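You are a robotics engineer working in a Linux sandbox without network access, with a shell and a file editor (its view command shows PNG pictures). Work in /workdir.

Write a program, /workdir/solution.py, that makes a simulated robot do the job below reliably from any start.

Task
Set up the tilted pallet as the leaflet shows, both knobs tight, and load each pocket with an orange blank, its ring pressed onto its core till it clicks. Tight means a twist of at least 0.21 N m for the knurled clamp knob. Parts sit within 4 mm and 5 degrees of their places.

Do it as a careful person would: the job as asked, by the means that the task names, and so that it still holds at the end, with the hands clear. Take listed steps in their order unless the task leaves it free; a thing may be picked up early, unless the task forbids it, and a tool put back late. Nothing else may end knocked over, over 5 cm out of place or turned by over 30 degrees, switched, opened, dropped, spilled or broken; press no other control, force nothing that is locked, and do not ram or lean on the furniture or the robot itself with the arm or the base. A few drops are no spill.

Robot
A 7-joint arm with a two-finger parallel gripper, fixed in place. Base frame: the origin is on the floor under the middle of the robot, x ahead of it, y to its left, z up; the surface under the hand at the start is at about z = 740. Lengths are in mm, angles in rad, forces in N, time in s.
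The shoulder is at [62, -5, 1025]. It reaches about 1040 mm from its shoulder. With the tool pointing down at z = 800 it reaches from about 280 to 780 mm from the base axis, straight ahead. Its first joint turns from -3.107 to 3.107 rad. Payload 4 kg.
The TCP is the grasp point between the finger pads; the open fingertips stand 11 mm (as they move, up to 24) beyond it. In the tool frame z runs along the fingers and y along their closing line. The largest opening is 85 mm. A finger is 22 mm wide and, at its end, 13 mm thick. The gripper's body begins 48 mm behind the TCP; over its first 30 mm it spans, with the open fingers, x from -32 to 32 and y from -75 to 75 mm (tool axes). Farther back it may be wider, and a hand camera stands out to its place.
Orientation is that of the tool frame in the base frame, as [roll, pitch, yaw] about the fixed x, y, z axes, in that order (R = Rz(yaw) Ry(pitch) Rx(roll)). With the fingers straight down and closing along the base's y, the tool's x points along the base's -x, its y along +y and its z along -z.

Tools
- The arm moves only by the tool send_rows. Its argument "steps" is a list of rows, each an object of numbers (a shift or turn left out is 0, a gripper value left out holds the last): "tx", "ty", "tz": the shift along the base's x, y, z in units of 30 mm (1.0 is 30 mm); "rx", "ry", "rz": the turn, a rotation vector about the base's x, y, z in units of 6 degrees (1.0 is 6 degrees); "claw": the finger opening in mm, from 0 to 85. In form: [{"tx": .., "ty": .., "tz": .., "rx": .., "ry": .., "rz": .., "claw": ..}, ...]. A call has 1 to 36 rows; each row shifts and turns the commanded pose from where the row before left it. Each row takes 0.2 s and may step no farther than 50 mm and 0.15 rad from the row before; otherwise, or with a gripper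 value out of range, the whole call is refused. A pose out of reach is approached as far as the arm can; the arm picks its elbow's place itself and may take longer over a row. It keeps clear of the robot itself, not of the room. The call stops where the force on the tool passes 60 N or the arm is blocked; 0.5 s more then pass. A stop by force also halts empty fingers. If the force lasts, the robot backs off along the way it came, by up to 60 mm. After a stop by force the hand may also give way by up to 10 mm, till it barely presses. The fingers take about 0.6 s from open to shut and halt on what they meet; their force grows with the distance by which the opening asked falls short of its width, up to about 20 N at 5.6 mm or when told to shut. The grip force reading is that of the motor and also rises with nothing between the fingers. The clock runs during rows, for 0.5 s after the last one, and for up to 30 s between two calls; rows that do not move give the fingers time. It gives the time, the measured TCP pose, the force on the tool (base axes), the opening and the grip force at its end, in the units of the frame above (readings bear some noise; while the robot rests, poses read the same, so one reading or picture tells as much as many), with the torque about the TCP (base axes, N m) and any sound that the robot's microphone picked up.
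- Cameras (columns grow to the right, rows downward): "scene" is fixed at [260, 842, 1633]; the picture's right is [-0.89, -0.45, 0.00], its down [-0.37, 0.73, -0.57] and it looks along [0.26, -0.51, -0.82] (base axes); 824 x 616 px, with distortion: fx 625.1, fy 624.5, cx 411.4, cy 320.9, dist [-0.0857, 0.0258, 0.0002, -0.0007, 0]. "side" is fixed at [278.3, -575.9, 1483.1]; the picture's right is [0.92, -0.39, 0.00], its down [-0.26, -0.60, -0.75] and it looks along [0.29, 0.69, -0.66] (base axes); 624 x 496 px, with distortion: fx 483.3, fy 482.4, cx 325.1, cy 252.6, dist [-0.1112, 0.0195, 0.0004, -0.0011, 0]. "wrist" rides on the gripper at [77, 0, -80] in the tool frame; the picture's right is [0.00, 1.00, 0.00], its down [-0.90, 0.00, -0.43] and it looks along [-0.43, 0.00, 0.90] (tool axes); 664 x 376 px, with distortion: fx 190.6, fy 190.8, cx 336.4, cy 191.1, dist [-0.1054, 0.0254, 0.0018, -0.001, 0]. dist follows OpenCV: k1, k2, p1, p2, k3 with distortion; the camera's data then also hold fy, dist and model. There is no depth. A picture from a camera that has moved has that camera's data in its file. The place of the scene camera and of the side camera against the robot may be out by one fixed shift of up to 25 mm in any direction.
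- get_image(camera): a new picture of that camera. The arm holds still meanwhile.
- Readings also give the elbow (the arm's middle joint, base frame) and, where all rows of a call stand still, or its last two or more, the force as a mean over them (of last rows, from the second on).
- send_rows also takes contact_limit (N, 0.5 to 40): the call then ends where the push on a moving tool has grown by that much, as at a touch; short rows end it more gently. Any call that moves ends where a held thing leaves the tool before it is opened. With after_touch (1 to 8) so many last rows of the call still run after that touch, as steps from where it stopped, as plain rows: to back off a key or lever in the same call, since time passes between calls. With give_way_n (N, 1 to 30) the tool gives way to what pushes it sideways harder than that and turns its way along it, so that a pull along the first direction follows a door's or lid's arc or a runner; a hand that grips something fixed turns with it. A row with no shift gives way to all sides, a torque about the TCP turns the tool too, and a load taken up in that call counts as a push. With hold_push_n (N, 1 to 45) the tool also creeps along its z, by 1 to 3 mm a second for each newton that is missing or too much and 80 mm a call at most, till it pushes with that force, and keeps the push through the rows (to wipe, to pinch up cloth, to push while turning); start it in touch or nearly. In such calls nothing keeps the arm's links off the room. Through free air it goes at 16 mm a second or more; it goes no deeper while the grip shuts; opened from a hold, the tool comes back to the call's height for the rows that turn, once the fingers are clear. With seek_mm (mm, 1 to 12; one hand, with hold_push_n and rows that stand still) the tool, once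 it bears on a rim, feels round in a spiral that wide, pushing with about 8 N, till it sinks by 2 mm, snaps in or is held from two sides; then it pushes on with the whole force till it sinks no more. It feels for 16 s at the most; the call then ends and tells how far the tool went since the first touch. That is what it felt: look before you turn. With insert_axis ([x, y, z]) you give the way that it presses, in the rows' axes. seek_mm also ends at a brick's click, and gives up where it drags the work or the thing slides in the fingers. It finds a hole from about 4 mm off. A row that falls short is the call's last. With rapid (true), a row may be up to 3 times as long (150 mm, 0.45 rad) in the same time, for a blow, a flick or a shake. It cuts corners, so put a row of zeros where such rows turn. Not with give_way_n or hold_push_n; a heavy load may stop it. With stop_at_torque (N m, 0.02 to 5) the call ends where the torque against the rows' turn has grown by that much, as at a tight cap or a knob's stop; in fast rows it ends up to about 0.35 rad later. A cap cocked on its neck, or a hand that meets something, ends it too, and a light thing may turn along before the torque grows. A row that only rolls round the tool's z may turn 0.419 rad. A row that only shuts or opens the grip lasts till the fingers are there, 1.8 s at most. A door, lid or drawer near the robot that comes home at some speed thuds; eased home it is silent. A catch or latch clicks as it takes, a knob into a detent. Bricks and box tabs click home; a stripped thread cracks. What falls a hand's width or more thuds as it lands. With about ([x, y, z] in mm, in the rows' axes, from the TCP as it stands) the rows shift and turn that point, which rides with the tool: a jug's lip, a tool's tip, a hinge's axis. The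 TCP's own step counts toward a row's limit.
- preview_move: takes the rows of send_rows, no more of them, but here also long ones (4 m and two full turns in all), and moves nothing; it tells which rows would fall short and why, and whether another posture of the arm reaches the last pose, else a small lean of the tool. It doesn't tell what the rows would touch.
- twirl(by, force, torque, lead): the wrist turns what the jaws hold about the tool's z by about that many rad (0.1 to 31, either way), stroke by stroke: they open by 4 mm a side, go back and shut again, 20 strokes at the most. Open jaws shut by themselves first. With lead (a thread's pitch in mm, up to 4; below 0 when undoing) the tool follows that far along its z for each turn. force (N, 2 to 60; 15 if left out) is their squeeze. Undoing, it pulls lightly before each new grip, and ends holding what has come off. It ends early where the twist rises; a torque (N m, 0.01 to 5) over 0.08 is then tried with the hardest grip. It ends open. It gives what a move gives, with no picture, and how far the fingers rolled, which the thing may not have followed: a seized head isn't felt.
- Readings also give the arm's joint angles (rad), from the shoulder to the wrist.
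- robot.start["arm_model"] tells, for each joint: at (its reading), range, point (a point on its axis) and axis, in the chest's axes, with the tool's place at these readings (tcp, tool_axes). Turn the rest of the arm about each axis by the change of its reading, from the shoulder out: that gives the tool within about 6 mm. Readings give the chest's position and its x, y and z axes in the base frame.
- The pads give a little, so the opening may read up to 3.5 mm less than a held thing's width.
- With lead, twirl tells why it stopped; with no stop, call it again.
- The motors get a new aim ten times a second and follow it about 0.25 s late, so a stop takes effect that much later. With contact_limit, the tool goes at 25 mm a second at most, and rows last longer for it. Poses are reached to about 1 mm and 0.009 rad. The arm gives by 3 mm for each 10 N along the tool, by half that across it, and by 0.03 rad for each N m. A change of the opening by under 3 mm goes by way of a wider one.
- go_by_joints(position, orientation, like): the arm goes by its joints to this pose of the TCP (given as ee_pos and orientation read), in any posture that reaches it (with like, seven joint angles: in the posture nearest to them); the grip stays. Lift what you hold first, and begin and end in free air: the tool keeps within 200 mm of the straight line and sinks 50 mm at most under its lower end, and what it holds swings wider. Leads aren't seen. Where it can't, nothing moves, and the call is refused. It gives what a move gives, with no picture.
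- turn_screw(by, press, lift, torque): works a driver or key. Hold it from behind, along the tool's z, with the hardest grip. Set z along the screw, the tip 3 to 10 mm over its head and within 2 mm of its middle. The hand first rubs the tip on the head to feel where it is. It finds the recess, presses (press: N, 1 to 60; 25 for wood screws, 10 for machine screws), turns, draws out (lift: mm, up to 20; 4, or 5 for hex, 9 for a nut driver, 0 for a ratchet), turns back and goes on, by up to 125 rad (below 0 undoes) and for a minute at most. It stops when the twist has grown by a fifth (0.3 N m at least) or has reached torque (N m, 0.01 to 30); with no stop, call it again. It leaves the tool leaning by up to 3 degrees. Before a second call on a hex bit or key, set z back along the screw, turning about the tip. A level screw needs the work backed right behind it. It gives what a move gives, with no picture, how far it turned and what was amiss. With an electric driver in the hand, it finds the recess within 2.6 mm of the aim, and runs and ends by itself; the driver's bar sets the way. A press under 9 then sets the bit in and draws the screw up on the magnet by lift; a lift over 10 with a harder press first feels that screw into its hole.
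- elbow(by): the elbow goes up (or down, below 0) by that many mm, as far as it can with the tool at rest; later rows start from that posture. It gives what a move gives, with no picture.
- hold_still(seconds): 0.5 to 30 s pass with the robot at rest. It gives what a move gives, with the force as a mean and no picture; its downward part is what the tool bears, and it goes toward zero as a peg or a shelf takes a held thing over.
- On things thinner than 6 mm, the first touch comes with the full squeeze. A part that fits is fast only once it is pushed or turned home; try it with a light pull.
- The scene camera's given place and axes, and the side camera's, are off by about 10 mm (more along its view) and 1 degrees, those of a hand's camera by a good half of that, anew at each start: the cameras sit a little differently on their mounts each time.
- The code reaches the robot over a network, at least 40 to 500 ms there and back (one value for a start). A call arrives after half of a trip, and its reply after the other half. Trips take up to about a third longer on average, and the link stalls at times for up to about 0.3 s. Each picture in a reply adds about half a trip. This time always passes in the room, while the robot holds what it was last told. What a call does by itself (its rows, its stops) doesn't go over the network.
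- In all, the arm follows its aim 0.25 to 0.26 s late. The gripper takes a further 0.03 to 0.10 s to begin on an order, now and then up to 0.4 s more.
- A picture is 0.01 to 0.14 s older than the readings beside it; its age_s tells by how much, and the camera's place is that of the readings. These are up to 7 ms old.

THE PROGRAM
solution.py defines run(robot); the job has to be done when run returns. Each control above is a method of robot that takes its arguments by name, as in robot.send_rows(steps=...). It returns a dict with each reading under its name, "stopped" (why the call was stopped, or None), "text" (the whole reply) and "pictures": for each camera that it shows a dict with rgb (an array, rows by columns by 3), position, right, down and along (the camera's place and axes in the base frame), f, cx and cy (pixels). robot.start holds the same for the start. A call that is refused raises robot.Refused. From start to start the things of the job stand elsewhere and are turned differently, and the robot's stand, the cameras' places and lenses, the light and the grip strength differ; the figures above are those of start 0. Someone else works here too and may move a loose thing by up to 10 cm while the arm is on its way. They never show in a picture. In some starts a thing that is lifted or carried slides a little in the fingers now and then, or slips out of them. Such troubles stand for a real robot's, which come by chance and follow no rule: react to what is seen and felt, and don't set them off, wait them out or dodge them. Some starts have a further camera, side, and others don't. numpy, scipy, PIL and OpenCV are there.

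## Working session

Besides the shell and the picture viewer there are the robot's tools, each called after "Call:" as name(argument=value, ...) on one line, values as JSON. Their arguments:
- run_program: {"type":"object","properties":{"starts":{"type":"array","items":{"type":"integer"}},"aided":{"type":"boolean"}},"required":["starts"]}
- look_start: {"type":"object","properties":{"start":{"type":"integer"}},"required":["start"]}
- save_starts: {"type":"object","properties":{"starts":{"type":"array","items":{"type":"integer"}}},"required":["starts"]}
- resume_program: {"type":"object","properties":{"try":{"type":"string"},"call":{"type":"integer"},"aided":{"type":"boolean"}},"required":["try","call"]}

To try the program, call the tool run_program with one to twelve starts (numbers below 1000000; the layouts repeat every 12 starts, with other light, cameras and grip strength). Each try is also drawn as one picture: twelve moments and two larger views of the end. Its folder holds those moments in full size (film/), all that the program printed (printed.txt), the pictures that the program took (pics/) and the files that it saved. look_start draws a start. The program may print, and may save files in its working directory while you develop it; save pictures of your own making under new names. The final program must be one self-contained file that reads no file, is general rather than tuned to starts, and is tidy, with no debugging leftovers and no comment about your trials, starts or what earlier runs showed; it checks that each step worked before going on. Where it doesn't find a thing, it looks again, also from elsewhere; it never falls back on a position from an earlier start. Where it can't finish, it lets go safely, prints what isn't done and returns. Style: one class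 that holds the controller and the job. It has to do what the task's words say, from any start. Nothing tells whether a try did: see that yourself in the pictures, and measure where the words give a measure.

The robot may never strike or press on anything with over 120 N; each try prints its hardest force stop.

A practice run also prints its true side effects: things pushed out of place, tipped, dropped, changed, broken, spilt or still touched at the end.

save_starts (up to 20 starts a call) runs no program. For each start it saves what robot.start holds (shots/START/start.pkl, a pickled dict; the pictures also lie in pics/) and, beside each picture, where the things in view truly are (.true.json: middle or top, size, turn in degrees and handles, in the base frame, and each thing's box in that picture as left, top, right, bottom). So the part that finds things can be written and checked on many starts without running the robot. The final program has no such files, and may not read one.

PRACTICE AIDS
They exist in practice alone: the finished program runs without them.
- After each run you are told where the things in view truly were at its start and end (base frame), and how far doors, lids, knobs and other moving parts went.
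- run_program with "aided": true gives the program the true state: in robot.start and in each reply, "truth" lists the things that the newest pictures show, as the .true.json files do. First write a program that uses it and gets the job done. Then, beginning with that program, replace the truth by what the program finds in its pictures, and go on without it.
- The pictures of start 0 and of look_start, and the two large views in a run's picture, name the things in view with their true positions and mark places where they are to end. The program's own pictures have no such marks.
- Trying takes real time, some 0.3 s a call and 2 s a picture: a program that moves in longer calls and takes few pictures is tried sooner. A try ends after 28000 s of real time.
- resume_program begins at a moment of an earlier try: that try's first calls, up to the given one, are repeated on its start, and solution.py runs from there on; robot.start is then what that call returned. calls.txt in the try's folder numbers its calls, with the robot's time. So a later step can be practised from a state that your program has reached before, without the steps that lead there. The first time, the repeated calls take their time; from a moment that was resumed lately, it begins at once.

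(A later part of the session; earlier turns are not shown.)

```bash
cd /workdir && cat src/c_look.py
```

```text
    # ------------------------------------------------------------ what is where

    def leaflet_gap(self, points):
        """The least distance of points from the leaflet, a prism behind its foot line."""
        if self.leaflet is None:
            return np.inf
        inside = local(self.leaflet, points)
        face = inside[:, 2] * np.sin(LEAFLET_LEAN) - inside[:, 1] * np.cos(LEAFLET_LEAN)
        box = box_distance(inside, (-LEAFLET_HALF, 0, 0), (LEAFLET_HALF, LEAFLET_DEPTH, LEAFLET_TOP))
        return np.maximum(face, box).min()

    def gap(self, points, without=None):
        """The least distance of points from the things on the table and on the pallet."""
        gaps = [self.leaflet_gap(points)]
        if self.pallet is not None:
            inside = local(self.pallet, points)
            level = local(upright(self.pallet[0], self.table, yaw_of(self.pallet)), points)
            gaps += [box_distance(inside, (-PALLET_HALF[0], -PALLET_HALF[1], -99), (*PALLET_HALF, 0)).min(),
                     box_distance(inside, (-PALLET_HALF[0], RAIL_Y - 12, 0), (PALLET_HALF[0], RAIL_Y, RAIL_TOP)).min(),
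                     box_distance(level, (-FLANGE_HALF[0], -FLANGE_HALF[1], 0), (*FLANGE_HALF, 8)).min(),
                     post_distance(np.c_[abs(inside[:, 0]), inside[:, 1:]] - (*STUDS[1], 0), 4.0, STUD_TOP).min()]
        if self.plate is not None and without is not self.plate:
            inside = local(self.plate.pose, points)
            sheet = box_distance(inside, (-PLATE_HALF[0], -PLATE_HALF[1], -PLATE_SEAT), (*PLATE_HALF, PLATE_THICK))
            pocket = POCKET_SIDE / 2 - np.abs(inside[:, None, :2] - POCKETS).sum(-1).min(-1) / np.sqrt(2)
            gaps += [np.maximum(sheet, pocket).min(),
                     box_distance(inside - (0, HANDLE_Y, 0), (-HANDLE_HALF[0], -HANDLE_HALF[1], 0),
                                  (*HANDLE_HALF, HANDLE_TOP)).min()]
        low, high = points.min(0) - 110, points.max(0) + 110
        for part in self.loose + list(self.seated.values()):
            if part is not without and part is not self.plate and (low < part.pose[0]).all() and (part.pose[0] < high).all():
                size = KINDS[part.kind]
                gaps.append(post_distance(local(part.pose, points), size.radius, size.height).min())
        return min(gaps)

    def look(self):
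        """A picture from the wrist, with the hand marked as hidden."""
        view = make_view(self.robot.get_image(camera="wrist")["pictures"]["wrist"], self.tool, self.opening)
        return self.aim_camera(view)

    def aim_camera(self, view):
        blocks = hand_blocks(view.opening)
        if self.mount is None:
            blocks = [block + step for block in blocks for step in ((8, 0, 6), (4, 7, 0), (4, -7, 0), (-6, 0, 0))]
        else:
            view.camera = compose(view.given, self.mount)
        view.hand = cover(view, [place(view.tool, block) for block in blocks], 3)
        return view

    def overview(self, azimuth, radius=540.0, height=320.0):
        """The tool pose from which the camera looks straight down from high up."""
        return self.pose_at((azimuth, radius, self.table + height - self.shoulder[2], 0, 0, -25 * DEG))

    def look_round(self, azimuths, radius=540.0, height=320.0):
        views = []
        for azimuth in sorted(azimuths, key=lambda a: abs(a - self.bearing(self.aim)[0])):
            self.go(self.overview(azimuth, radius, height), claw=85)
            views.append(self.look())
        return views

    def find_table(self, views):
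        grid = level_grid(self.shoulder + (300, 100, 0), 900, 6.0)
        green = top_view(views, [view.hand for view in views], grid, self.table)[..., GREEN] > 0.6
        green = cv2.morphologyEx(green.astype(np.uint8), cv2.MORPH_OPEN, np.ones((5, 5)))
        _, labels, stats, _ = cv2.connectedComponentsWithStats(cv2.dilate(green, np.ones((9, 9))))
        if len(stats) < 2:
            raise RuntimeError("the table isn't in sight")
        self.table_edge = cv2.convexHull(grid[(labels == 1 + stats[1:, 4].argmax()) & (green > 0)])[:, 0]

    def on_table(self, points, margin):
        """Which points lie inside the table's edge by a margin."""
        sides = np.roll(self.table_edge, -1, 0) - self.table_edge
        inward = sides[:, ::-1] * [-1, 1] / np.linalg.norm(sides, axis=1, keepdims=True)
        return (points[..., :2] @ inward.T.astype(np.float32) > (self.table_edge * inward).sum(1) + margin).all(-1)

    def fit_pallet(self, views, reaches, spread, parts=()):
        """Fits the pallet, the camera's seat on the hand and, with parts, the table's height."""
        pallet, mount, table = self.pallet, self.mount or (np.zeros(3), np.eye(3)), self.table
        models = [(lambda v: (pallet[0] + v[6:9], turn(0, 0, v[9]) @ pallet[1] @ turn(v[10], 0, 0)), pallet_walls())]
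        for k, part in enumerate(parts):
            models.append((lambda v, k=k, at=part.pose[0]: upright(at[:2] + v[12 + 2 * k:14 + 2 * k], table + v[11]),
                           part_walls(part.kind)))
        moved = lambda v: (mount[0] + v[:3], mount[1] @ turn(v[3:6]))
        spread = spread * np.r_[[6.0] * 3, [0.008] * 3, [8.0] * 3, 0.06, 0.03, 4.0, [4.0] * 2 * len(parts)]
        fit = fit_edges(views, models, spread, reaches, mount=moved)
        self.pallet, self.mount, self.table = fit.pose, moved(fit.values), table + fit.values[11]
        for view in views:
            self.aim_camera(view)
        return fit

    def find_pallet(self, views):
        """Takes the grey rectangles on the table in turn till one has the pallet's edges."""
        grid = level_grid(self.shoulder + (300, 100, 0), 800, 6.0)
        classes = top_view(views, [view.hand for view in views], grid, self.table + PALLET_MIDDLE)
        grey = (2 * classes[..., GREY] - classes.sum(-1)) * self.on_table(grid, 0)
        for _ in range(3):
            _, middle, yaw = match_shape(grey, grid, pallet_shape, 240, np.arange(0, 180, 4) * DEG)
            away = (middle - self.shoulder[:2]) @ [-np.sin(yaw), np.cos(yaw)] > 0
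            for flip in (np.pi * (not away), np.pi * away):
                self.pallet = compose(upright(middle, self.table + PALLET_MIDDLE, yaw + flip),
                                      (np.zeros(3), turn(PALLET_TILT, 0, 0)))
                if self.fit_pallet(views, (10, 7, 5, 3, 2), 1.0).share > 0.5:
                    return True
                self.mount = self.pallet = None
            grey[np.linalg.norm(grid - middle, axis=-1) < 120] = 0
        return False

    def view_pallet(self, x, y, height, yaw, lean):
        """A picture with the TCP over a point of the pallet; yaw counts from the slope's way up."""
        pose = (place(self.pallet, (x, y, 0)) + height * UP, tool_axes(yaw_of(self.pallet) + np.pi / 2 + yaw, lean))
        bearing = self.bearing(pose)
        self.make_room(bearing, hand_points(85))
        self.go(self.pose_at(bearing), claw=85)
        return self.look()

    def leaflet_clouds(self):
        if self.leaflet is None:
            return []
        across = np.linspace(-LEAFLET_HALF, LEAFLET_HALF, 9)
        top = lattice(across, [LEAFLET_TOP * np.tan(LEAFLET_LEAN)], [LEAFLET_TOP])
        foot = lattice(across, (0, LEAFLET_DEPTH), [0])
        return [place(self.leaflet, np.vstack([top, foot, (top + foot[:9]) / 2]))]

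    def hidden(self, view, plate=True):
        """The pixels of a view that show the hand, the pallet, the leaflet or the plate."""
        level = upright(self.pallet[0], self.table, yaw_of(self.pallet))
        corners = lambda half, heights: lattice(*(np.linspace(-h, h, 9) for h in half), heights)
        clouds = [np.vstack([place(self.pallet, corners(PALLET_HALF, (0, -6))), place(level, corners(FLANGE_HALF, (0, 5)))]),
                  place(self.pallet, lattice(np.linspace(-150, 150, 9), (-84, RAIL_Y), (0, RAIL_TOP)))]
        clouds += [place(self.pallet, lattice((x - 5, x + 5), (y - 5, y + 5), (0, STUD_TOP))) for x, y in STUDS]
        clouds += [place(part.pose, body_points(part.kind)) for part in self.seated.values() if part is not self.plate]
        clouds += self.leaflet_clouds()
        if plate and self.plate is not None:
            clouds += [place(self.plate.pose, corners(PLATE_HALF, (0, PLATE_THICK))),
                       place(self.plate.pose, corners(HANDLE_HALF, (0, HANDLE_TOP)) + (0, HANDLE_Y, 0))]
        return view.hand | cover(view, clouds, 2)

    def find_leaflet(self, views):
        self.leaflet = None
        grid = level_grid(place(self.pallet, (0, 250, 0)), 480, 5.0)
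        classes = top_view(views, [self.hidden(view) for view in views], grid, self.table)
        paper = (classes.sum(-1) - 2 * classes[..., GREEN]) * self.on_table(grid, 10)
        score, middle, yaw = match_shape(paper, grid, leaflet_shape, 250, yaw_of(self.pallet) + np.arange(-40, 41, 2) * DEG)
        if score > 0.6:
            self.leaflet = upright(middle, self.table, yaw)

    def fit_plate(self, views, guess, reaches):
        """The plate on the table near a guess, or None."""
        pose_of = lambda v: upright(guess[0][:2] + v[:2], self.table, yaw_of(guess) + v[2])
        fit = fit_edges(views, [(pose_of, plate_walls("table"))], (10, 10, 0.1), reaches,
                        [self.hidden(view, plate=False) for view in views])
        return SimpleNamespace(kind="plate", pose=fit.pose) if fit.share > 0.55 and fit.count > 50 else None

    def find_plate(self, views, middle, half):
        grid = level_grid(middle, half, 5.0)
        classes = top_view(views, [self.hidden(view, plate=False) for view in views], grid, self.table + 2)
        grey = (2 * classes[..., GREY] - classes.sum(-1)) * self.on_table(grid, 0)
        _, middle, yaw = match_shape(grey, grid, plate_shape, 190, np.arange(0, 360, 5) * DEG)
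        return self.fit_plate(views, upright(middle, self.table, yaw), (6, 4, 3, 2))

    def parts_in(self, view, middle, half):
        """The parts that a view shows standing on the table round a point."""
        hidden, eye = self.hidden(view), view.camera[0]
        grid = level_grid(middle, half, 2.5)
        found = []
        for kind, xy in marked_spots(view, hidden, grid, self.table):
            distance = np.linalg.norm(eye - (*xy, self.table))
            if not self.on_table(xy, 10) or distance > 2.0 * (eye[2] - self.table):
                continue
            reach = max((3 + KINDS[kind].radius / 4) * view.focal[0] / distance, 2.0)
            fit = fit_edges([view], [(lambda v: upright(xy + v[:2], self.table), part_walls(kind))], (6, 6),
                            (reach, 0.7 * reach, 0.5 * reach + 0.5, 1.8), [hidden], blur=0.3)
            expected = any(np.linalg.norm(part.pose[0] - fit.pose[0]) < 5 for part in self.candidates(kind))
            if fit.share > (0.35 if expected else 0.55) and fit.count >= (10 if expected else 15):
                found.append(SimpleNamespace(kind=kind, pose=fit.pose, merit=fit.count / distance))
        return found

    def forget(self, *parts):
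        self.loose = [other for other in self.loose if not any(other is part for part in parts)]
        if any(self.plate is part for part in parts):
            self.plate = None

    def note_parts(self, view, middle=None, half=None):
        """Brings the list of loose parts up to date from a view. Gives the parts that it shows."""
        eye = view.camera[0]
        found = self.parts_in(view, eye if middle is None else middle, half or 1.7 * (eye[2] - self.table))
        hidden = self.hidden(view)
        for part in list(self.loose):
            size = KINDS[part.kind]
            body = place(part.pose, np.c_[circle(0.7 * size.radius, 12)[0], np.full(12, size.height / 2)])
            seen = sample(view.classes * ~hidden[..., None], project(view, body)[None])[0]
            if self.stands(part) and seen[:, GREEN].mean() > 0.75 and np.linalg.norm(part.pose[0] - eye) < 2 * (eye[2] - self.table):
                self.forget(part)
        for part in sorted(found, key=lambda part: part.merit):
            room = lambda other: KINDS[part.kind].radius + KINDS[other.kind].radius - 3
            rivals = [other for other in self.loose if np.linalg.norm(other.pose[0] - part.pose[0]) < room(other)]
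            if all(part.merit > 0.7 * other.merit and self.stands(other) for other in rivals):
                self.forget(*rivals)
                self.loose.append(part)
        return found

    def note_plate(self, views, middle, half):
        """Looks for the plate on the table, unless it is in the hand or on the pallet."""
        if ("plate", 0) in self.seated or self.held and self.held.kind == "plate":
            return
        near = self.plate and self.fit_plate(views, self.plate.pose, (6, 4, 3, 2))
        self.plate = near or self.find_plate(views, middle, half)

    def survey(self):
        """Finds the table and the pallet, learns from views all round the pallet how the camera
        sits on the hand, then finds everything else."""
        self.send([shifted(self.aim, max(self.table + 360 - self.aim[0][2], 0) * UP)], claw=85)
        self.take_posture(self.overview(20 * DEG, height=360))
        views = []
        for azimuths, radius in (((20, -25, 65), 540), ((0, 45, 90, -50), 480)):
            views += self.look_round(np.array(azimuths) * DEG, radius)
            self.find_table(views)
            if self.find_pallet(views):
                break
        else:
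            raise RuntimeError("the pallet wasn't found")
        self.find_leaflet(views)
        high = list(views)
        views += [self.view_pallet(*station) for station in PALLET_VIEWS]
        self.fit_pallet(views, (14, 10, 7, 4), 1.0)
        if self.fit_pallet(views, (3, 2), 0.5).share < 0.6:
            raise RuntimeError("the pallet's edges don't agree from view to view")
        self.find_leaflet(views)
        self.note_plate(high, self.pallet[0], 650)
        for view in views:
            self.note_parts(view)
        self.fit_pallet(views, (3, 2), 0.5, [part for part in self.loose if part.kind in ("ring", "core")])

    def candidates(self, kind):
        if kind == "plate":
            return [self.plate] if self.plate else []
        return [part for part in self.loose if part.kind == kind]

    def check_hold(self):
        """Looks at the held part and corrects its pose in the hand where it has slid."""
        view, held = self.look(), self.held
        pivot = np.array([0, 0, fingertip(held.width) - 8])

        def grip_of(v):
            spin = turn(v[3:6])
            return compose((pivot + v[:3] - spin @ pivot, spin), held.pose)

        spread = (3, 1, 3, 0.02, 0.1, 0.02) if held.kind == "plate" else (2, 0.5, 3, 0.01, 0.08, 0.01)
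        fit = fit_edges([view], [(lambda v: compose(view.tool, grip_of(v)), part_walls(held.kind, KINDS[held.kind].test))],
                        spread, (9, 6, 4, 2), blur=0.3)
        self.dbg = fit
        if fit.share > 0.45 and fit.count >= 10:
            held.pose = grip_of(fit.values)

    def find_seated(self, kind, pose, view):
        """Looks for a part at a pose on the pallet. Gives the pose at which it sits, or None."""
        pose_of = lambda v: compose(pose, upright(v, 0, v[2]))
        fit = fit_edges([view], [(pose_of, part_walls(kind, KINDS[kind].test))],
                        (2, 2, 0.01 if kind == "plate" else 1e-4), (5, 3, 2), blur=0.3)
        self.dbg = fit
        if kind == "plate":
            return fit.pose if fit.share > 0.6 else None
        return pose if fit.share > 0.25 and shows_marks(view, kind, pose) else None

    def stray_likeness(self, view, kind):
        """How much each pixel looks like a part, leaving out the things that are known to look so."""
        clouds = [place(part.pose, body_points(part.kind))
                  for part in self.loose + list(self.seated.values()) if part is not self.plate]
        table = level_grid(view.camera[0], 600, 12.0)
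        table = table[self.on_table(table, 6)]
        hidden = view.hand | cover(view, clouds + self.leaflet_clouds(), 2)
        hidden |= ~cover(view, [np.c_[table, np.full(len(table), self.table)]], 0)
        if kind == "knob":
            dark = [np.c_[circle(POCKET_SIDE * 0.7, 4)[0] @ turn(0, 0, np.pi / 4)[:2, :2] + middle, np.full(4, PLATE_THICK)]
                    for middle in POCKETS] + [lattice((-8, 8), (HANDLE_Y - 18, HANDLE_Y + 18), (0, HANDLE_TOP))]
            face = cover(view, [place(self.plate.pose, body_points("plate") * 0.94 + PLATE_THICK * UP)], 0)
            hidden |= self.hidden(view) & ~face | cover(view, [place(self.plate.pose, cloud) for cloud in dark], 2)
        return likeness(view, hidden, KNOB_SHADE if kind == "knob" else CORE_SHADE)

    def stray_spots(self, view, kind):
        """The points on the table or the pallet where a view shows a part's colour that nothing known explains."""
        radius, _, _, colour = max(SOLIDS[kind])
        grid = level_grid(view.camera[0], 1.7 * (view.camera[0][2] - self.table), 3.0)
        points = np.concatenate([grid, np.full(grid.shape[:2] + (1,), self.table + 0.8 * radius)], -1)
        inside = local(self.pallet, points)
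        rest = 0.8 * radius + PLATE_TOP * (("plate", 0) in self.seated)
        points[..., 2] += (rest - inside[..., 2]) / self.pallet[1][2, 2] * (abs(inside[..., :2]) < PALLET_HALF).all(-1)
        weight = sample(self.stray_likeness(view, kind), project(view, points))[..., colour]
        stencil = annulus(0, radius, 3.0).astype(np.float32)
        score = cv2.GaussianBlur(cv2.filter2D(np.maximum(weight, 0), -1, stencil / stencil.sum()), (0, 0), 1.0)
        peaks = (score > (0.1 if kind == "core" else 0.3)) & (score == cv2.dilate(score, np.ones((int(radius),) * 2)))
        return points[peaks]

    def fit_stray(self, kind, views, near):
        """The part that the views show near a point, however it lies, or None. Rings and cores are told apart."""
        weights = [self.stray_likeness(view, kind) for view in views]
        radius, colours = KINDS[kind].radius, [colour for *_, colour in SOLIDS[kind]]
        ticks = np.linspace(-40, 40, 28)
        points = near + lattice(ticks, ticks, ticks)
        points = points[points[:, 2] > self.table + 0.4 * radius]
        score = 0.0
        for view, weight in zip(views, weights):
            blur = 0.6 * radius * view.focal[0] / np.linalg.norm(near - view.camera[0])
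            score = score + sample(cv2.GaussianBlur(weight[..., colours].max(-1), (0, 0), blur), project(view, points)[None])[0]
        best = (0.3, None)
        for name in ("core", "ring") if ORANGE in colours else (kind,):
            for score_of_fit, pose in fit_solid(name, views, weights, points[score.argmax()]):
                body = place(pose, body_points(name))
                afloat = abs(min(self.gap(body), body[:, 2].min() - self.table))
                if name == "ring" and wide_end_up(views, pose) or name == "spacer" and pose[1][2, 2] < 0:
                    pose = overturned(name, pose)
                part = SimpleNamespace(kind=name, pose=pose, merit=0.0)
                best = max(best, (score_of_fit - 0.025 * afloat, part), key=lambda choice: choice[0])
        self.dbg = best[0]
        return best[1]

    def knob_at_rest(self, views, knob):
        """A knob on either end has much the same outline; the height of its wide part tells which end is up."""
        plate_top = compose(self.pallet, upright((0, 0), PLATE_TOP))
        for ground, test in (upright((0, 0), self.table), "table"), (plate_top, "dark"):
            middle = local(ground, middle_of(knob))
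            if abs(middle[2] - 10) < 6 and abs(ground[1][:, 2] @ knob.pose[1][:, 2]) > 0.9:
                pose_of = lambda v: compose(ground, upright(middle[:2] + v[:2], v[2] - 2))
                fit = fit_edges(views, [(pose_of, part_walls("knob", test))], (3, 3, 2), (6, 4, 2), blur=0.3)
                if fit.share > 0.4:
                    pose = pose_of(np.r_[fit.values[:2], 2])
                    return pose if fit.values[2] > -0.4 else overturned("knob", pose)
        return knob.pose

    def stands(self, part, within=2.0):
        return part.pose[1][2, 2] > np.cos(13 * DEG) and abs(part.pose[0][2] - self.table) < within

    def examine(self, kind, near):
        """Looks from several sides at what lies near a point, and notes it. Gives the part, or None."""
        views, azimuth = [], self.bearing((near, TOOL_DOWN))[0]
        self.loose.append(SimpleNamespace(kind=kind, pose=upright(near, near[2] - KINDS[kind].height / 4)))
        for yaw, lean in STRAY_VIEWS:
            bearing = self.bearing(backed((near, tool_axes(azimuth + yaw, lean)), 70 + 1.3 * KINDS[kind].radius))
            self.make_room(bearing, hand_points(85))
            self.go(self.pose_at(bearing), claw=85)
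            views.append(self.look())
        self.loose.pop()
        part = self.fit_stray(kind, views, near)
        if part:
            if kind == "knob":
                part.pose = self.knob_at_rest(views, part)
            standing, body = upright(middle_of(part), self.table), body_points(part.kind)
            if self.stands(part, within=4.0) and self.gap(place(standing, body)) > -2:
                part.pose = standing
            part.pose = shifted(part.pose, max(self.table - place(part.pose, body)[:, 2].min(), 0) * UP)
            self.loose.append(part)
        return part

    def search(self, kind, fallen=False, first=()):
        """Looks over the table from one place after another for a part of this kind that stands, or one that
        has fallen. True if one turned up."""
        ahead, tried = self.bearing((self.pallet[0], TOOL_DOWN))[0], []
        usual = ((ahead + azimuth * DEG, radius) for azimuth, radius in islice(self.search_views, len(SEARCH_VIEWS)))
        for azimuth, radius in chain(first, usual):
            view, = self.look_round([azimuth], np.clip(radius, 400, 720))
            if not self.plate:
                self.note_plate([view], view.camera[0], 600)
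            if not fallen or kind == "plate":
                self.note_parts(view)
                if self.candidates(kind):
                    return True
                continue
            for spot in sorted(self.stray_spots(view, kind), key=lambda spot: np.linalg.norm(spot - view.camera[0])):
                if all(np.linalg.norm(spot - other) > 40 for other in tried) and len(tried) < 8:
                    tried.append(spot)
                    part = self.examine(kind, spot)
                    if part and part.kind == kind:
                        return True
        return False
```

```bash
cd /workdir && sed -n 255,400p src/a_head.py
```

```text
def part_walls(kind, test="table"):
    if kind == "plate":
        return plate_walls(test)
    return [wall(circle(KINDS[kind].radius), PROFILES[kind], test)]


def middle_of(part):
    return place(part.pose, KINDS[part.kind].height / 2 * UP)


def rims(radius, *heights, count=16):
    return np.vstack([np.c_[circle(radius, count)[0], np.full(count, height)] for height in heights])


def body_points(kind):
    """Points on a part or on the plate, in its own frame."""
    if kind == "plate":
        return lattice(np.linspace(-1, 1, 19) * PLATE_HALF[0], np.linspace(-1, 1, 11) * PLATE_HALF[1], [0])
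    return np.vstack([rims(radius, low, high) for radius, low, high, _ in SOLIDS[kind]])


# ---------------------------------------------------------------- pictures

def project(view, points, camera=None):
    """Pixels of base-frame points."""
    seen = local(camera or view.camera, points)
    depth = np.maximum(seen[..., 2], 1.0)
    x, y = np.clip(seen[..., 0] / depth, -4, 4), np.clip(seen[..., 1] / depth, -4, 4)
    k1, k2, p1, p2, k3 = view.dist
    square = x * x + y * y
    gain = 1 + square * (k1 + square * (k2 + square * k3))
    column = x * gain + 2 * p1 * x * y + p2 * (square + 2 * x * x)
    row = y * gain + p1 * (square + 2 * y * y) + 2 * p2 * x * y
    pixels = np.stack([column, row], -1) * view.focal + view.centre
    return np.where((seen[..., 2] > 1.0)[..., None], pixels, -1e4)


def sample(image, pixels, border=0):
    pixels = pixels.astype(np.float32)
    return cv2.remap(image, pixels[..., 0], pixels[..., 1], cv2.INTER_LINEAR, borderValue=border)


def colour_classes(image):
    """Shares of table green, orange, brass and grey in each pixel of a balanced picture."""
    red, green, blue = image[..., 0], image[..., 1], image[..., 2]
    table = np.clip(((green - np.maximum(red, blue)) / (green + 12) - 0.04) / 0.08, 0, 1)
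    orange = np.clip((red / (green + 6) - 1.45) / 0.3, 0, 1)
    brass = np.clip(((np.minimum(red, green) - blue) / (green + 12) - 0.18) / 0.14, 0, 1) * (1 - orange) * (1 - table)
    return np.stack([table, orange, brass, np.clip(1 - table - orange - brass, 0, 1)], -1)


def make_view(picture, tool, opening):
    """A picture with its camera, scaled so that the table always has the same colour."""
    image = picture["rgb"].astype(np.float32)
    some = image[::3, ::3].reshape(-1, 3)
    table = some[some[:, 1] - np.maximum(some[:, 0], some[:, 2]) > 0.08 * (some[:, 1] + 12)]
    if len(table) > 300:
        image *= TABLE_COLOUR / np.median(table, 0)
    left, _, right = np.linalg.svd(np.stack([picture["right"], picture["down"], picture["along"]], 1))
    given = (np.array(picture["position"], float), left @ right)
    return SimpleNamespace(
        image=image, classes=colour_classes(image), given=given, camera=given, tool=tool, opening=opening,
        focal=np.array([picture["f"], picture.get("fy", picture["f"])]),
        centre=np.array([picture["cx"], picture["cy"]]) - 0.5, dist=picture.get("dist", np.zeros(5)), hand=None)


def cover(view, clouds, margin):
    """The pixels that convex point clouds cover, widened by a margin."""
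    mask = np.zeros(view.image.shape[:2], np.uint8)
    for cloud in clouds:
        pixels = project(view, cloud)
        pixels = np.clip(pixels[pixels[:, 0] > -9e3], -3000, 3000)
        if len(pixels) > 2:
            cv2.fillConvexPoly(mask, cv2.convexHull(np.round(pixels).astype(np.int32)), 1)
    return cv2.dilate(mask, cv2.getStructuringElement(cv2.MORPH_ELLIPSE, (2 * margin + 1,) * 2)) > 0


def edge_passes(test, inner, outer):
    """Whether the colours on both sides of an edge are those that the test names."""
    first, second = colour_classes(inner), colour_classes(outer)
    darker = outer.mean(-1) / (inner.mean(-1) + 1)
    on_table = (second[..., GREEN] > 0.55) & (first[..., GREEN] < 0.35)
    if test == "table":
        return on_table | (second[..., GREEN] > 0.55) & (darker > 1.5) & (inner.mean(-1) < 25)
    if test == "slab":
        return (first[..., GREY] > 0.6) & (on_table | (darker < 0.5) & (second[..., GREY] > 0.5))
    if test == "metal":
        return (first[..., GREY] > 0.5) & (inner.mean(-1) > 60)
    if test == "brass":
        return (first[..., BRASS] + first[..., ORANGE] > 0.55) & (second[..., BRASS] < 0.4)
    if test == "dark":
        return (darker > 1.5) & (first[..., GREY] > 0.5)
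    orange_or_dark = (first[..., ORANGE] > 0.6) | (test == "either") & (darker > 1.5) & (first[..., GREEN] < 0.5)
    return orange_or_dark & (second[..., ORANGE] < 0.4)


def find_edges(view, pose, walls, reach, hidden):
    """Looks across each edge sample for the edge, within reach pixels.

    Gives the samples (part frame), the pixels found, the normals there, and how many were in sight."""
    eye = local(pose, view.camera[0])
    found, in_sight = [], 0
    for w in walls:
        points, normals = silhouette(w, eye)
        pixels = project(view, place(pose, points))
        along = project(view, place(pose, points + 0.3 * np.cross(UP, normals))) - pixels
        along /= np.linalg.norm(along, axis=1, keepdims=True) + 1e-9
        across = along[:, ::-1] * [1, -1]
        across *= np.sign(((project(view, place(pose, points + 0.3 * normals)) - pixels) * across).sum(1))[:, None]
        inside = ((pixels > 4) & (pixels < np.array(hidden.shape[::-1]) - 5)).all(1)
        inside[inside] = ~hidden[pixels[inside, 1].astype(int), pixels[inside, 0].astype(int)]
        if not inside.any():
            continue
        points, pixels, along, across = points[inside], pixels[inside], along[inside], across[inside]
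        in_sight += len(points)
        offsets = np.arange(-reach - 3, reach + 3.01, 0.5)
        line = pixels[:, None] + offsets[:, None] * across[:, None]
        colours = sum(sample(view.image, line + k * along[:, None]) for k in (-0.8, 0, 0.8)) / 3
        slope = colours[:, 6:-4] - colours[:, 4:-6]
        grey = slope.mean(-1)
        strength = np.sqrt(grey ** 2 + 6 * ((slope - grey[..., None]) ** 2).sum(-1))
        offsets = offsets[5:-5]
        peak = np.zeros(strength.shape, bool)
        peak[:, 1:-1] = (strength[:, 1:-1] >= strength[:, :-2]) & (strength[:, 1:-1] > strength[:, 2:])
        merit = np.sqrt(strength) * (peak & (strength > 4) & edge_passes(w.test, colours[:, :-10], colours[:, 10:]))
        merit = merit * np.exp(-0.5 * (offsets / (0.8 * reach)) ** 2)
        rows = np.flatnonzero(merit.max(1) > 0)
        best = merit[rows].argmax(1)
        before, at, after = (strength[rows, best + k] for k in (-1, 0, 1))
        offset = offsets[best] + 0.25 * (before - after) / np.minimum(before - 2 * at + after, -1e-3)
        found.append((points[rows], pixels[rows] + offset[:, None] * across[rows], across[rows]))
    if not found:
        return np.zeros((0, 3)), np.zeros((0, 2)), np.zeros((0, 2)), 0
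    return (*(np.vstack(column) for column in zip(*found)), in_sight)


def fit_edges(views, models, spread, reaches, hidden=None, mount=None, blur=1e-3):
    """Fits outlines to the edges in the views by robust least squares.

    models: pairs of a function (values -> pose) and walls. The values start at 0 and spread tells
    how far each may stray. mount (values -> pose) also fits where the camera sits on the hand.
    blur tells by how many pixels the edges may all lie farther out or in."""
    spread = np.r_[spread, blur]
    values = np.zeros(len(spread))
    hidden = hidden or [view.hand for view in views]
```

```bash
cd /workdir && cat src/d_plan.py src/e_job.py
```

```text
    # ------------------------------------------------------------ planning

    def place_of(self, kind, index):
        """The pose in which a part is to sit; the pockets go with the plate, a ring with its core."""
        origin = np.array(KINDS[kind].places[index])
        below = self.seated.get({"core": ("plate", 0), "ring": ("core", index)}.get(kind))
        if below:
            origin[:2] = local(self.pallet, place(below.pose, (*origin[:2] * (kind == "core"), 0)))[:2]
        return place(self.pallet, origin), self.pallet[1]

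    def strain(self, tools, opening, without=None):
        """A cost for tool poses that are near the end of reach or near things; infinite if one won't do."""
        outer, inner, bend = np.min([self.reach(tool) for tool in tools], 0)
        spare, roll = min(outer, inner), abs(self.bearing(tools[0])[3])
        if spare < 0 or roll > WRIST_ROLL:
            return np.inf
        cloud = hand_points(opening)
        points = np.vstack([place(tool, cloud) for tool in tools])
        gap = self.gap(points, without)
        if gap < 1.5 or points[:, 2].min() < self.table + 1:
            return np.inf
        crowding = 4 * max(9 - gap, 0) + 0.3 * max(20 - gap, 0)
        return 4 * roll ** 2 + 0.5 * max(25 - spare, 0) + 50 * max(-bend, 0) + crowding

    def plan_seating(self, kind, grip, seat, width):
        """The cost and the pose of the best turn of a seat about its axis, for a part held at grip."""
        below = [part for part in self.seated.values() if np.linalg.norm(part.pose[0] - seat[0]) < 45]
        without = self.plate if kind == "plate" else below[0] if kind == "ring" and below else None
        best = (np.inf, None)
        for spin in np.arange(1 if kind == "plate" else 24) * 15 * DEG:
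            turned = seat[0], seat[1] @ turn(0, 0, spin)
            tool = compose(turned, invert(grip))
            if 4 * self.bearing(tool)[3] ** 2 < best[0]:
                tools = [shifted(tool, height * seat[1][:, 2]) for height in (0, 15, 30, KINDS[kind].entry + HOVER)]
                best = min(best, (self.strain(tools, width + 10, without), turned), key=lambda choice: choice[0])
        return best

    @staticmethod
    def grasps(part):
        """The ways to take a part from above: (cost, tool pose, width)."""
        size = KINDS[part.kind]
        if part.kind == "plate":
            turns = [(k * np.pi / 2, (0, HANDLE_Y), 2 * HANDLE_HALF[1 - k % 2], 0) for k in range(4)]
        else:
            turns = [(k * 15 * DEG, (0, 0), size.width, aside) for k in range(24) for aside in (0, -3, 3, -6, 6)]
        for lean in np.array([0, 7, -7, 14, -14, 21, -21, 28, -28, 35, -35]) * DEG:
            for yaw, middle, width, aside in turns:
                tips = np.r_[middle + (aside + 10 * np.sin(lean)) * np.array([np.cos(yaw), np.sin(yaw)]),
                             size.tips + 11 * abs(np.sin(lean))]
                cost = 40 * abs(lean) + 12 * (lean < 0) + 6 * abs(aside)
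                if part.kind == "knob" and (lean or aside):
                    cost += REGRASP_COST
                yield cost, compose(part.pose, backed((tips, tool_axes(yaw, lean)), fingertip(width))), width

    @staticmethod
    def resting(kind, grip, width):
        """How a part held at grip can be put on the table: the way up in the tool frame, and
        how many more grips it then takes to stand it up (0 standing, 1 lying, 2 on its head)."""
        axis = grip[1][:, 2]
        across = axis * axis[2] - UP
        hand, body = hand_points(width), place(grip, body_points(kind))
        for steps, up in enumerate((axis, across / (np.linalg.norm(across) + 1e-9), -axis)):
            if up[2] < -0.45 and (hand @ up).min() > (body @ up).min() + 1.2:
                return up, steps
        return None, np.inf

    def righting_grasps(self, part):
        """The ways to take a fallen part, across its waist or by its ends: (cost, tool pose, width)."""
        radius, low, high, _ = max(SOLIDS[part.kind])
        height, axis = KINDS[part.kind].height, part.pose[1][:, 2]
        for tilt in np.array([4, 15, 26, 36, 45, 50, 55]) * DEG:
            for azimuth in np.arctan2(axis[1], axis[0]) + np.arange(12) * 30 * DEG:
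                along = turn(0, 0, azimuth) @ [np.sin(tilt), 0, -np.cos(tilt)]
                closings = [(np.cross(axis, along), (low + high) / 2, 2 * radius), (axis, height / 2, height)]
                for closing, level, width in closings[:1 + (abs(axis @ along) < 0.5)]:
                    for side in (-1, 1):
                        x = side * np.cross(closing, along)
                        x, y = x / (np.linalg.norm(x) + 1e-9), side * closing / (np.linalg.norm(closing) + 1e-9)
                        axes = np.stack([x, y, np.cross(x, y)], 1)
                        for depth, aside in ((0.5, 0), (0.25, 0), (0.05, 0), (0.05, -2), (0.05, 2), (-0.15, -1), (-0.15, 1)):
                            tips = place(part.pose, level * UP) + axes @ (aside, 0, depth * radius)
                            yield 20 * tilt + 40 * (abs(y[2]) + 0.5 - depth), backed((tips, axes), fingertip(width)), width

    def grasp_strain(self, part, tool, width):
        way = [backed(tool, distance) for distance in (0, 15, 30, STAND_OFF)]
        return self.strain(way + [shifted(tool, height * UP) for height in (15, 30, 70)], width + 14, part)

    def plan_grasp(self, part, seat=None, most=np.inf):
        """The best grasp on a part as (cost, tool pose, width), with a cost below most. Each time that the part
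        has to be put down and taken again costs REGRASP_COST."""
        grasps = [(*grasp, False) for grasp in self.grasps(part) if part.pose[1][2, 2] > 0.7]
        if part.kind != "plate" and not self.stands(part):
            grasps += [(cost + REGRASP_COST, tool, width, True) for cost, tool, width in self.righting_grasps(part)]
        best = (most, None, None)
        for cost, tool, width, righting in sorted(grasps, key=lambda grasp: grasp[0]):
            if cost >= best[0]:
                break
            cost += 30 * sum(np.linalg.norm(at - tool[0]) < 25 and np.linalg.norm(turn_between(axes, tool[1])) < 0.6
                             for at, axes in self.failed_grips)
            grip = compose(invert(tool), part.pose)
            if righting:
                cost += REGRASP_COST * self.resting(part.kind, grip, width)[1]
            if cost + 4 * self.bearing(tool)[3] ** 2 >= best[0]:
                continue
            cost += self.grasp_strain(part, tool, width)
            if cost >= best[0]:
                continue
            if part.kind == "plate":
                cost += min(self.plan_seating("plate", grip, seat, width)[0], REGRASP_COST)
            elif self.stands(part):
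                sight = np.linspace(part.pose[0] + 8 * UP, place(backed(tool, STAND_OFF), CAMERA), 25)
                cost += 5 * np.clip(KINDS[part.kind].radius / 2 + 3 - self.gap(sight[3:], part), 0, 12)
            best = min(best, (cost, tool, width), key=lambda choice: choice[0])
        return best

    def free_spot(self, seat=None, away_from=None):
        """The tool pose that rests the held part on a clear place of the table, as upright as the grip
        allows; with a seat, so that the next grip gets it farther on its way there."""
        held = self.held
        up, steps = self.resting(held.kind, held.pose, held.width)
        if up is None:
            up = -UP
        level = turn(swing(TOOL_DOWN @ up, UP)) @ TOOL_DOWN
        body = place(held.pose, body_points(held.kind))
        foot = body.mean(0) + up * ((body @ up).min() - body.mean(0) @ up)
        spots = [self.pose_at((azimuth, radius, self.table - self.shoulder[2], 0, 0, 0))[0]
                 for azimuth in np.arange(-90, 130, 4) * DEG for radius in range(400, 681, 35)]
        spots = [spot for spot in spots if away_from is None or np.linalg.norm(spot - away_from) > 130]
        for room, most in ((40, 30), (20, 70)):
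            for spot in sorted(spots, key=lambda spot: np.linalg.norm(spot - self.tool[0])):
                ahead = self.bearing((spot, TOOL_DOWN))[0]
                for yaw in np.array([0, 90, -90, 45, -45, 135, -135] if steps != 1 else [90, -90]) * DEG:
                    axes = turn(0, 0, ahead + yaw) @ level
                    tool = spot - axes @ foot, axes
                    points, part = place(tool, body), SimpleNamespace(kind=held.kind, pose=compose(tool, held.pose))
                    if (self.on_table(points, room + 15).all() and self.gap(points) > room
                            and self.strain([shifted(tool, height * UP) for height in (0, 20, 45)], held.width + 10) < most
                            and (seat is None or self.plan_grasp(part, seat, most=REGRASP_COST * (steps + 1))[1])):
                        return tool
        raise RuntimeError(f"there is no free place to put the {held.kind} down")

    # ------------------------------------------------------------ handling

    def holding(self):
        """Whether the fingers still stand as wide as the part that they took."""
        if self.held and abs(self.opening - self.held.width) > 5:
            self.held, self.dropped = None, self.held
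        return self.held is not None

    def go(self, goal, claw=None):
        """Travels to a pose, by another posture if need be. False if the load was lost on the way."""
        loaded, joints = self.held is not None, self.reply["joint angles"]
        if not loaded and max(abs(joints[2]), abs(joints[4])) > 1.5:
            self.unwind(goal)
        for _ in range(3):
            arrived = self.travel(goal, claw)
            if loaded and not self.holding():
                return False
            if arrived:
                return True
            self.unwind(goal)
        raise RuntimeError("the arm can't get to where it has to be")

    def see_again(self, part):
        """The part as the camera now shows it from close by, or None; what is round it is noted too."""
        view = self.look()
        if part.kind == "plate":
            self.note_plate([view], part.pose[0], 320)
            self.note_parts(view, part.pose[0], 260)
            return self.plate
        found = [other for other in self.note_parts(view, part.pose[0], 190) if other.kind == part.kind]
        seen = min(found, key=lambda other: np.linalg.norm(other.pose[0] - part.pose[0]), default=None)
        self.forget(part, seen)
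        if seen:
            self.loose.append(seen)
        return seen

    def take(self, part, tool, width, ready):
        """Goes down over a part, grips it and lifts it. True if it came along.
        ready tells whether the grip is one with which it can be seated."""
        if self.send([tool], stride=5, contact_limit=6):
            self.settle(tool, within=0.8)
        if np.linalg.norm(self.tool[0] - tool[0]) < 5:
            self.grip(0)
            if abs(self.opening - width) < 4:
                planned, measured = (compose(invert(pose), part.pose) for pose in (tool, self.tool))
                grip = np.array([measured[0][0], planned[0][1], measured[0][2]]), planned[1]
                self.held = SimpleNamespace(kind=part.kind, pose=grip, width=width, ready=ready, taken_at=tool[0])
                self.forget(part)
                axis = part.pose[1][:, 2]
                self.send([shifted(self.aim, 30 * (axis if axis[2] > 0.9 else UP))], stride=8)
                return self.holding()
            self.grip(max(width, self.opening) + 14)
        self.send([backed(tool, STAND_OFF)], stride=20)
        return False

    def recover(self):
        """Looks for the part that has left the fingers, first along the way that it was carried."""
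        lost, self.dropped = self.dropped, None
        here, there = self.bearing(self.tool)[:2], self.bearing((lost.taken_at, TOOL_DOWN))[:2]
        self.send([shifted(self.aim, 50 * UP)], claw=85)
        self.search(lost.kind, fallen=True, first=[(here + there) / 2, there, here])

    def pick(self, part, cost, tool, width):
        """Takes a part by a planned grasp, after a last look at it from just above. True if it is held."""
        self.go(backed(tool, STAND_OFF), claw=width + 14)
        seen = self.see_again(part) if self.stands(part) else part
        if not seen:
            self.failed_grips.append(tool)
            return False
        moved = np.linalg.norm(seen.pose[0] - part.pose[0]) + 60 * abs(wrap(yaw_of(seen.pose) - yaw_of(part.pose)))
        tool = compose(seen.pose, compose(invert(part.pose), tool))
        if moved > 8 or self.grasp_strain(seen, tool, width) == np.inf:
            return False
        if self.take(seen, tool, width, ready=cost < REGRASP_COST):
            return True
        self.failed_grips.append(tool)
        if not self.dropped and not self.stands(seen):
            self.forget(seen)
            self.dropped = SimpleNamespace(kind=seen.kind, taken_at=tool[0])
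        return False

    def make_way(self, part):
        """Moves the nearest loose thing away from a part that can't be gripped."""
        distance = lambda other: np.linalg.norm(middle_of(other) - middle_of(part))
        for other in sorted(self.loose, key=distance):
            plan = self.plan_grasp(other) if other is not part and distance(other) < 110 else (None, None)
            if plan[1]:
                if self.pick(other, *plan):
                    self.look_after(self.set_down(away_from=middle_of(part)))
                return
        raise RuntimeError(f"there is no way to grip the {part.kind}")

    def fetch(self, kind, seat):
        """Picks up a part of this kind, a fallen one first."""
        for _ in range(12):
            if self.dropped:
                self.recover()
            if not (self.candidates(kind) or self.search(kind) or self.search(kind, fallen=True)):
                raise RuntimeError(f"no {kind} was found")
            plans = [(self.plan_grasp(part, seat), part) for part in self.candidates(kind)]
            plan, part = min(plans, key=lambda pair: (pair[0][1] is None, self.stands(pair[1]), pair[0][0]))
            if plan[1] is None:
                self.make_way(part)
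            elif self.pick(part, *plan):
                return
        raise RuntimeError(f"no {kind} could be picked up")

    def tool_over(self, seat, height):
        """The tool pose that has the held part so high over a seat."""
        return compose(shifted(seat, height * seat[1][:, 2]), invert(self.held.pose))

    def height_over(self, seat):
        return local(seat, place(self.tool, self.held.pose[0]))[2]

    def release(self, away):
        """Lets the held part go and draws the hand clear of it."""
        self.grip(self.held.width + 10)
        self.held = None
        self.send([shifted(self.aim, 45 * away)], stride=15, rest=1)

    def set_down(self, seat=None, away_from=None):
        """Puts the held part on the table. Gives it as it should lie there, or None if it was lost on the way."""
        held, tool = self.held, self.free_spot(seat, away_from)
        if self.go(shifted(tool, 25 * UP)):
            self.settle(shifted(tool, 25 * UP))
            self.send([shifted(tool, -8 * UP)], stride=2, contact_limit=3)
        if not self.holding():
            return None
        self.release(UP)
        return SimpleNamespace(kind=held.kind, pose=compose(tool, held.pose))

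    def look_after(self, part):
        """Notes how a part that was put down has come to rest."""
        if part and part.kind == "plate":
            self.plate = part
        elif part and not self.examine(part.kind, middle_of(part)):
            self.dropped = SimpleNamespace(kind=part.kind, taken_at=part.pose[0])

    def feel(self, seat, force, width):
        """Lets the held part feel round on a rim till it finds its way down."""
        self.send([], rest=4, hold_push_n=force, seek_mm=width, insert_axis=(-seat[1][:, 2]).tolist())

    def insert(self, seat):
        """Lowers the held part onto its seat. True if it got as far as it can go by a push."""
        kind = self.held.kind
        size = KINDS[kind]
        above = self.tool_over(seat, size.entry + 5)
        self.send([above], stride=10, contact_limit=8)
        if kind == "plate":
            self.settle(above, level=0.007)
        else:
            self.settle(above, self.held.pose[0])
        self.heard = ""
        for push, depth in zip(size.push * np.array([1, 1.5, 2]), (4, 7, 10)):
            if not self.holding():
                return False
            self.send([self.tool_over(seat, -depth)], stride=2, contact_limit=float(push))
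            if self.holding() and self.height_over(seat) > size.entry - 3:
                self.feel(seat, 6 if kind == "knob" else 8, 6 if kind == "core" else 4)
            if not self.holding():
                return False
            height = self.height_over(seat)
            if kind == "knob":
                return abs(height - size.entry) < 5
            if "snap" in self.heard if kind == "ring" else height < 2.5:
                return True
        return kind in ("spacer", "core") and height < size.entry - 6

    def twirl(self, by, **options):
        self.call("twirl", by=by, force=15.0, lead=float(np.sign(by)) * THREAD_PITCH, **options)
        self.aim = self.tool
        return abs(self.reply.get("fingers rolled", 0.0))

    def tighten(self, seat):
        """Screws the knob down its stud till it is tight. Where it jams on the way, or never
        comes to a stop, it is taken off again. True if it is tight."""
        rolled = 0.0
        for _ in range(7):
            rolled += self.twirl(25.0, torque=KNOB_TWIST)
            stop = str(self.reply["stopped"])
            slips_at = re.search(r"about (\d*\.\d+) N m", stop)
            if "torque asked" in stop or slips_at and float(slips_at[1]) >= KNOB_TIGHT:
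                if rolled > LEAST_KNOB_TURN:
                    return True
                break
            height = max(KINDS["knob"].entry - rolled * THREAD_PITCH / (2 * np.pi), 1.0)
            axes = turn(swing(self.tool[1][:, 2], -seat[1][:, 2])) @ self.tool[1]
            self.send([(self.tool_over(seat, height)[0], axes)])
            self.settle(self.aim, within=0.9)
        for _ in range(4):
            self.twirl(-25.0, torque=2 * KNOB_TWIST)
            if self.opening < self.held.width + 5:
                break
        self.grip(0)
        return False

    def seat_held(self, seat):
        """Carries the held part to its seat, puts it in and lets go. True if that went as it should."""
        kind = self.held.kind
        size, axis = KINDS[kind], seat[1][:, 2]
        if not self.go(self.tool_over(seat, size.entry + HOVER)):
            return False
        self.check_hold()
        if kind == "knob" and np.linalg.norm(self.held.pose[0][:2]) + 25 * np.linalg.norm(self.held.pose[1][:2, 2]) > 5:
            self.held.ready = False
            return False
        if self.insert(seat) and (kind != "knob" or self.tighten(seat)):
            self.release(axis)
            return True
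        if self.holding():
            self.send([shifted(self.aim, (size.entry + HOVER - self.height_over(seat)) * axis)], stride=8)
        return False

    def fit(self, kind, index):
        """One step of the leaflet: brings a part to its place and makes sure that it sits there."""
        misses = 0
        for _ in range(14):
            goal = self.place_of(kind, index)
            if not self.holding():
                self.fetch(kind, goal)
                misses = 0
            held = self.held
            seat = self.plan_seating(kind, held.pose, goal, held.width)[1] if held.ready and misses < 2 else None
            if seat is None:
                self.look_after(self.set_down(goal))
            elif not self.seat_held(seat):
                misses += 1
            elif self.confirm(kind, index, seat):
                return
            else:
                self.dropped = held
        raise RuntimeError(f"a {kind} wouldn't go into its place")

    def confirm(self, kind, index, seat):
        """Looks whether a part sits in its place, from a second side if need be, and notes it there."""
        pose = self.find_seated(kind, seat, self.look())
        if pose is None:
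            x, y, _ = local(self.pallet, seat[0])
            pose = self.find_seated(kind, seat, self.view_pallet(x, y, 130, 0, 8 * DEG))
        if pose is not None:
            self.seated[kind, index] = SimpleNamespace(kind=kind, pose=pose)
            self.plate = self.seated.get(("plate", 0), self.plate)
        return pose is not None

    def withdraw(self):
        """Puts down whatever the hand still holds and takes the hand clear."""
        if self.holding():
            self.set_down()
        azimuth = self.bearing((self.pallet[0], TOOL_DOWN) if self.pallet else self.aim)[0]
        self.go(self.overview(azimuth, 480), claw=85)

    def run(self):
        steps = [(kind, index) for kind, size in KINDS.items() for index in range(len(size.places))]
        try:
            self.survey()
            for step in steps:
                self.fit(*step)
        except (RuntimeError, self.robot.Refused) as trouble:
            print(f"Stopped: {trouble}.")
        try:
            self.withdraw()
        except (RuntimeError, self.robot.Refused) as trouble:
            print(f"The hand isn't clear: {trouble}.")
        left = [f"{kind} {index + 1}" for kind, index in steps if (kind, index) not in self.seated]
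        print("Not done: " + ", ".join(left) + "." if left else "The pallet is set up and loaded.")


def run(robot):
    PalletLoader(robot).run()
```

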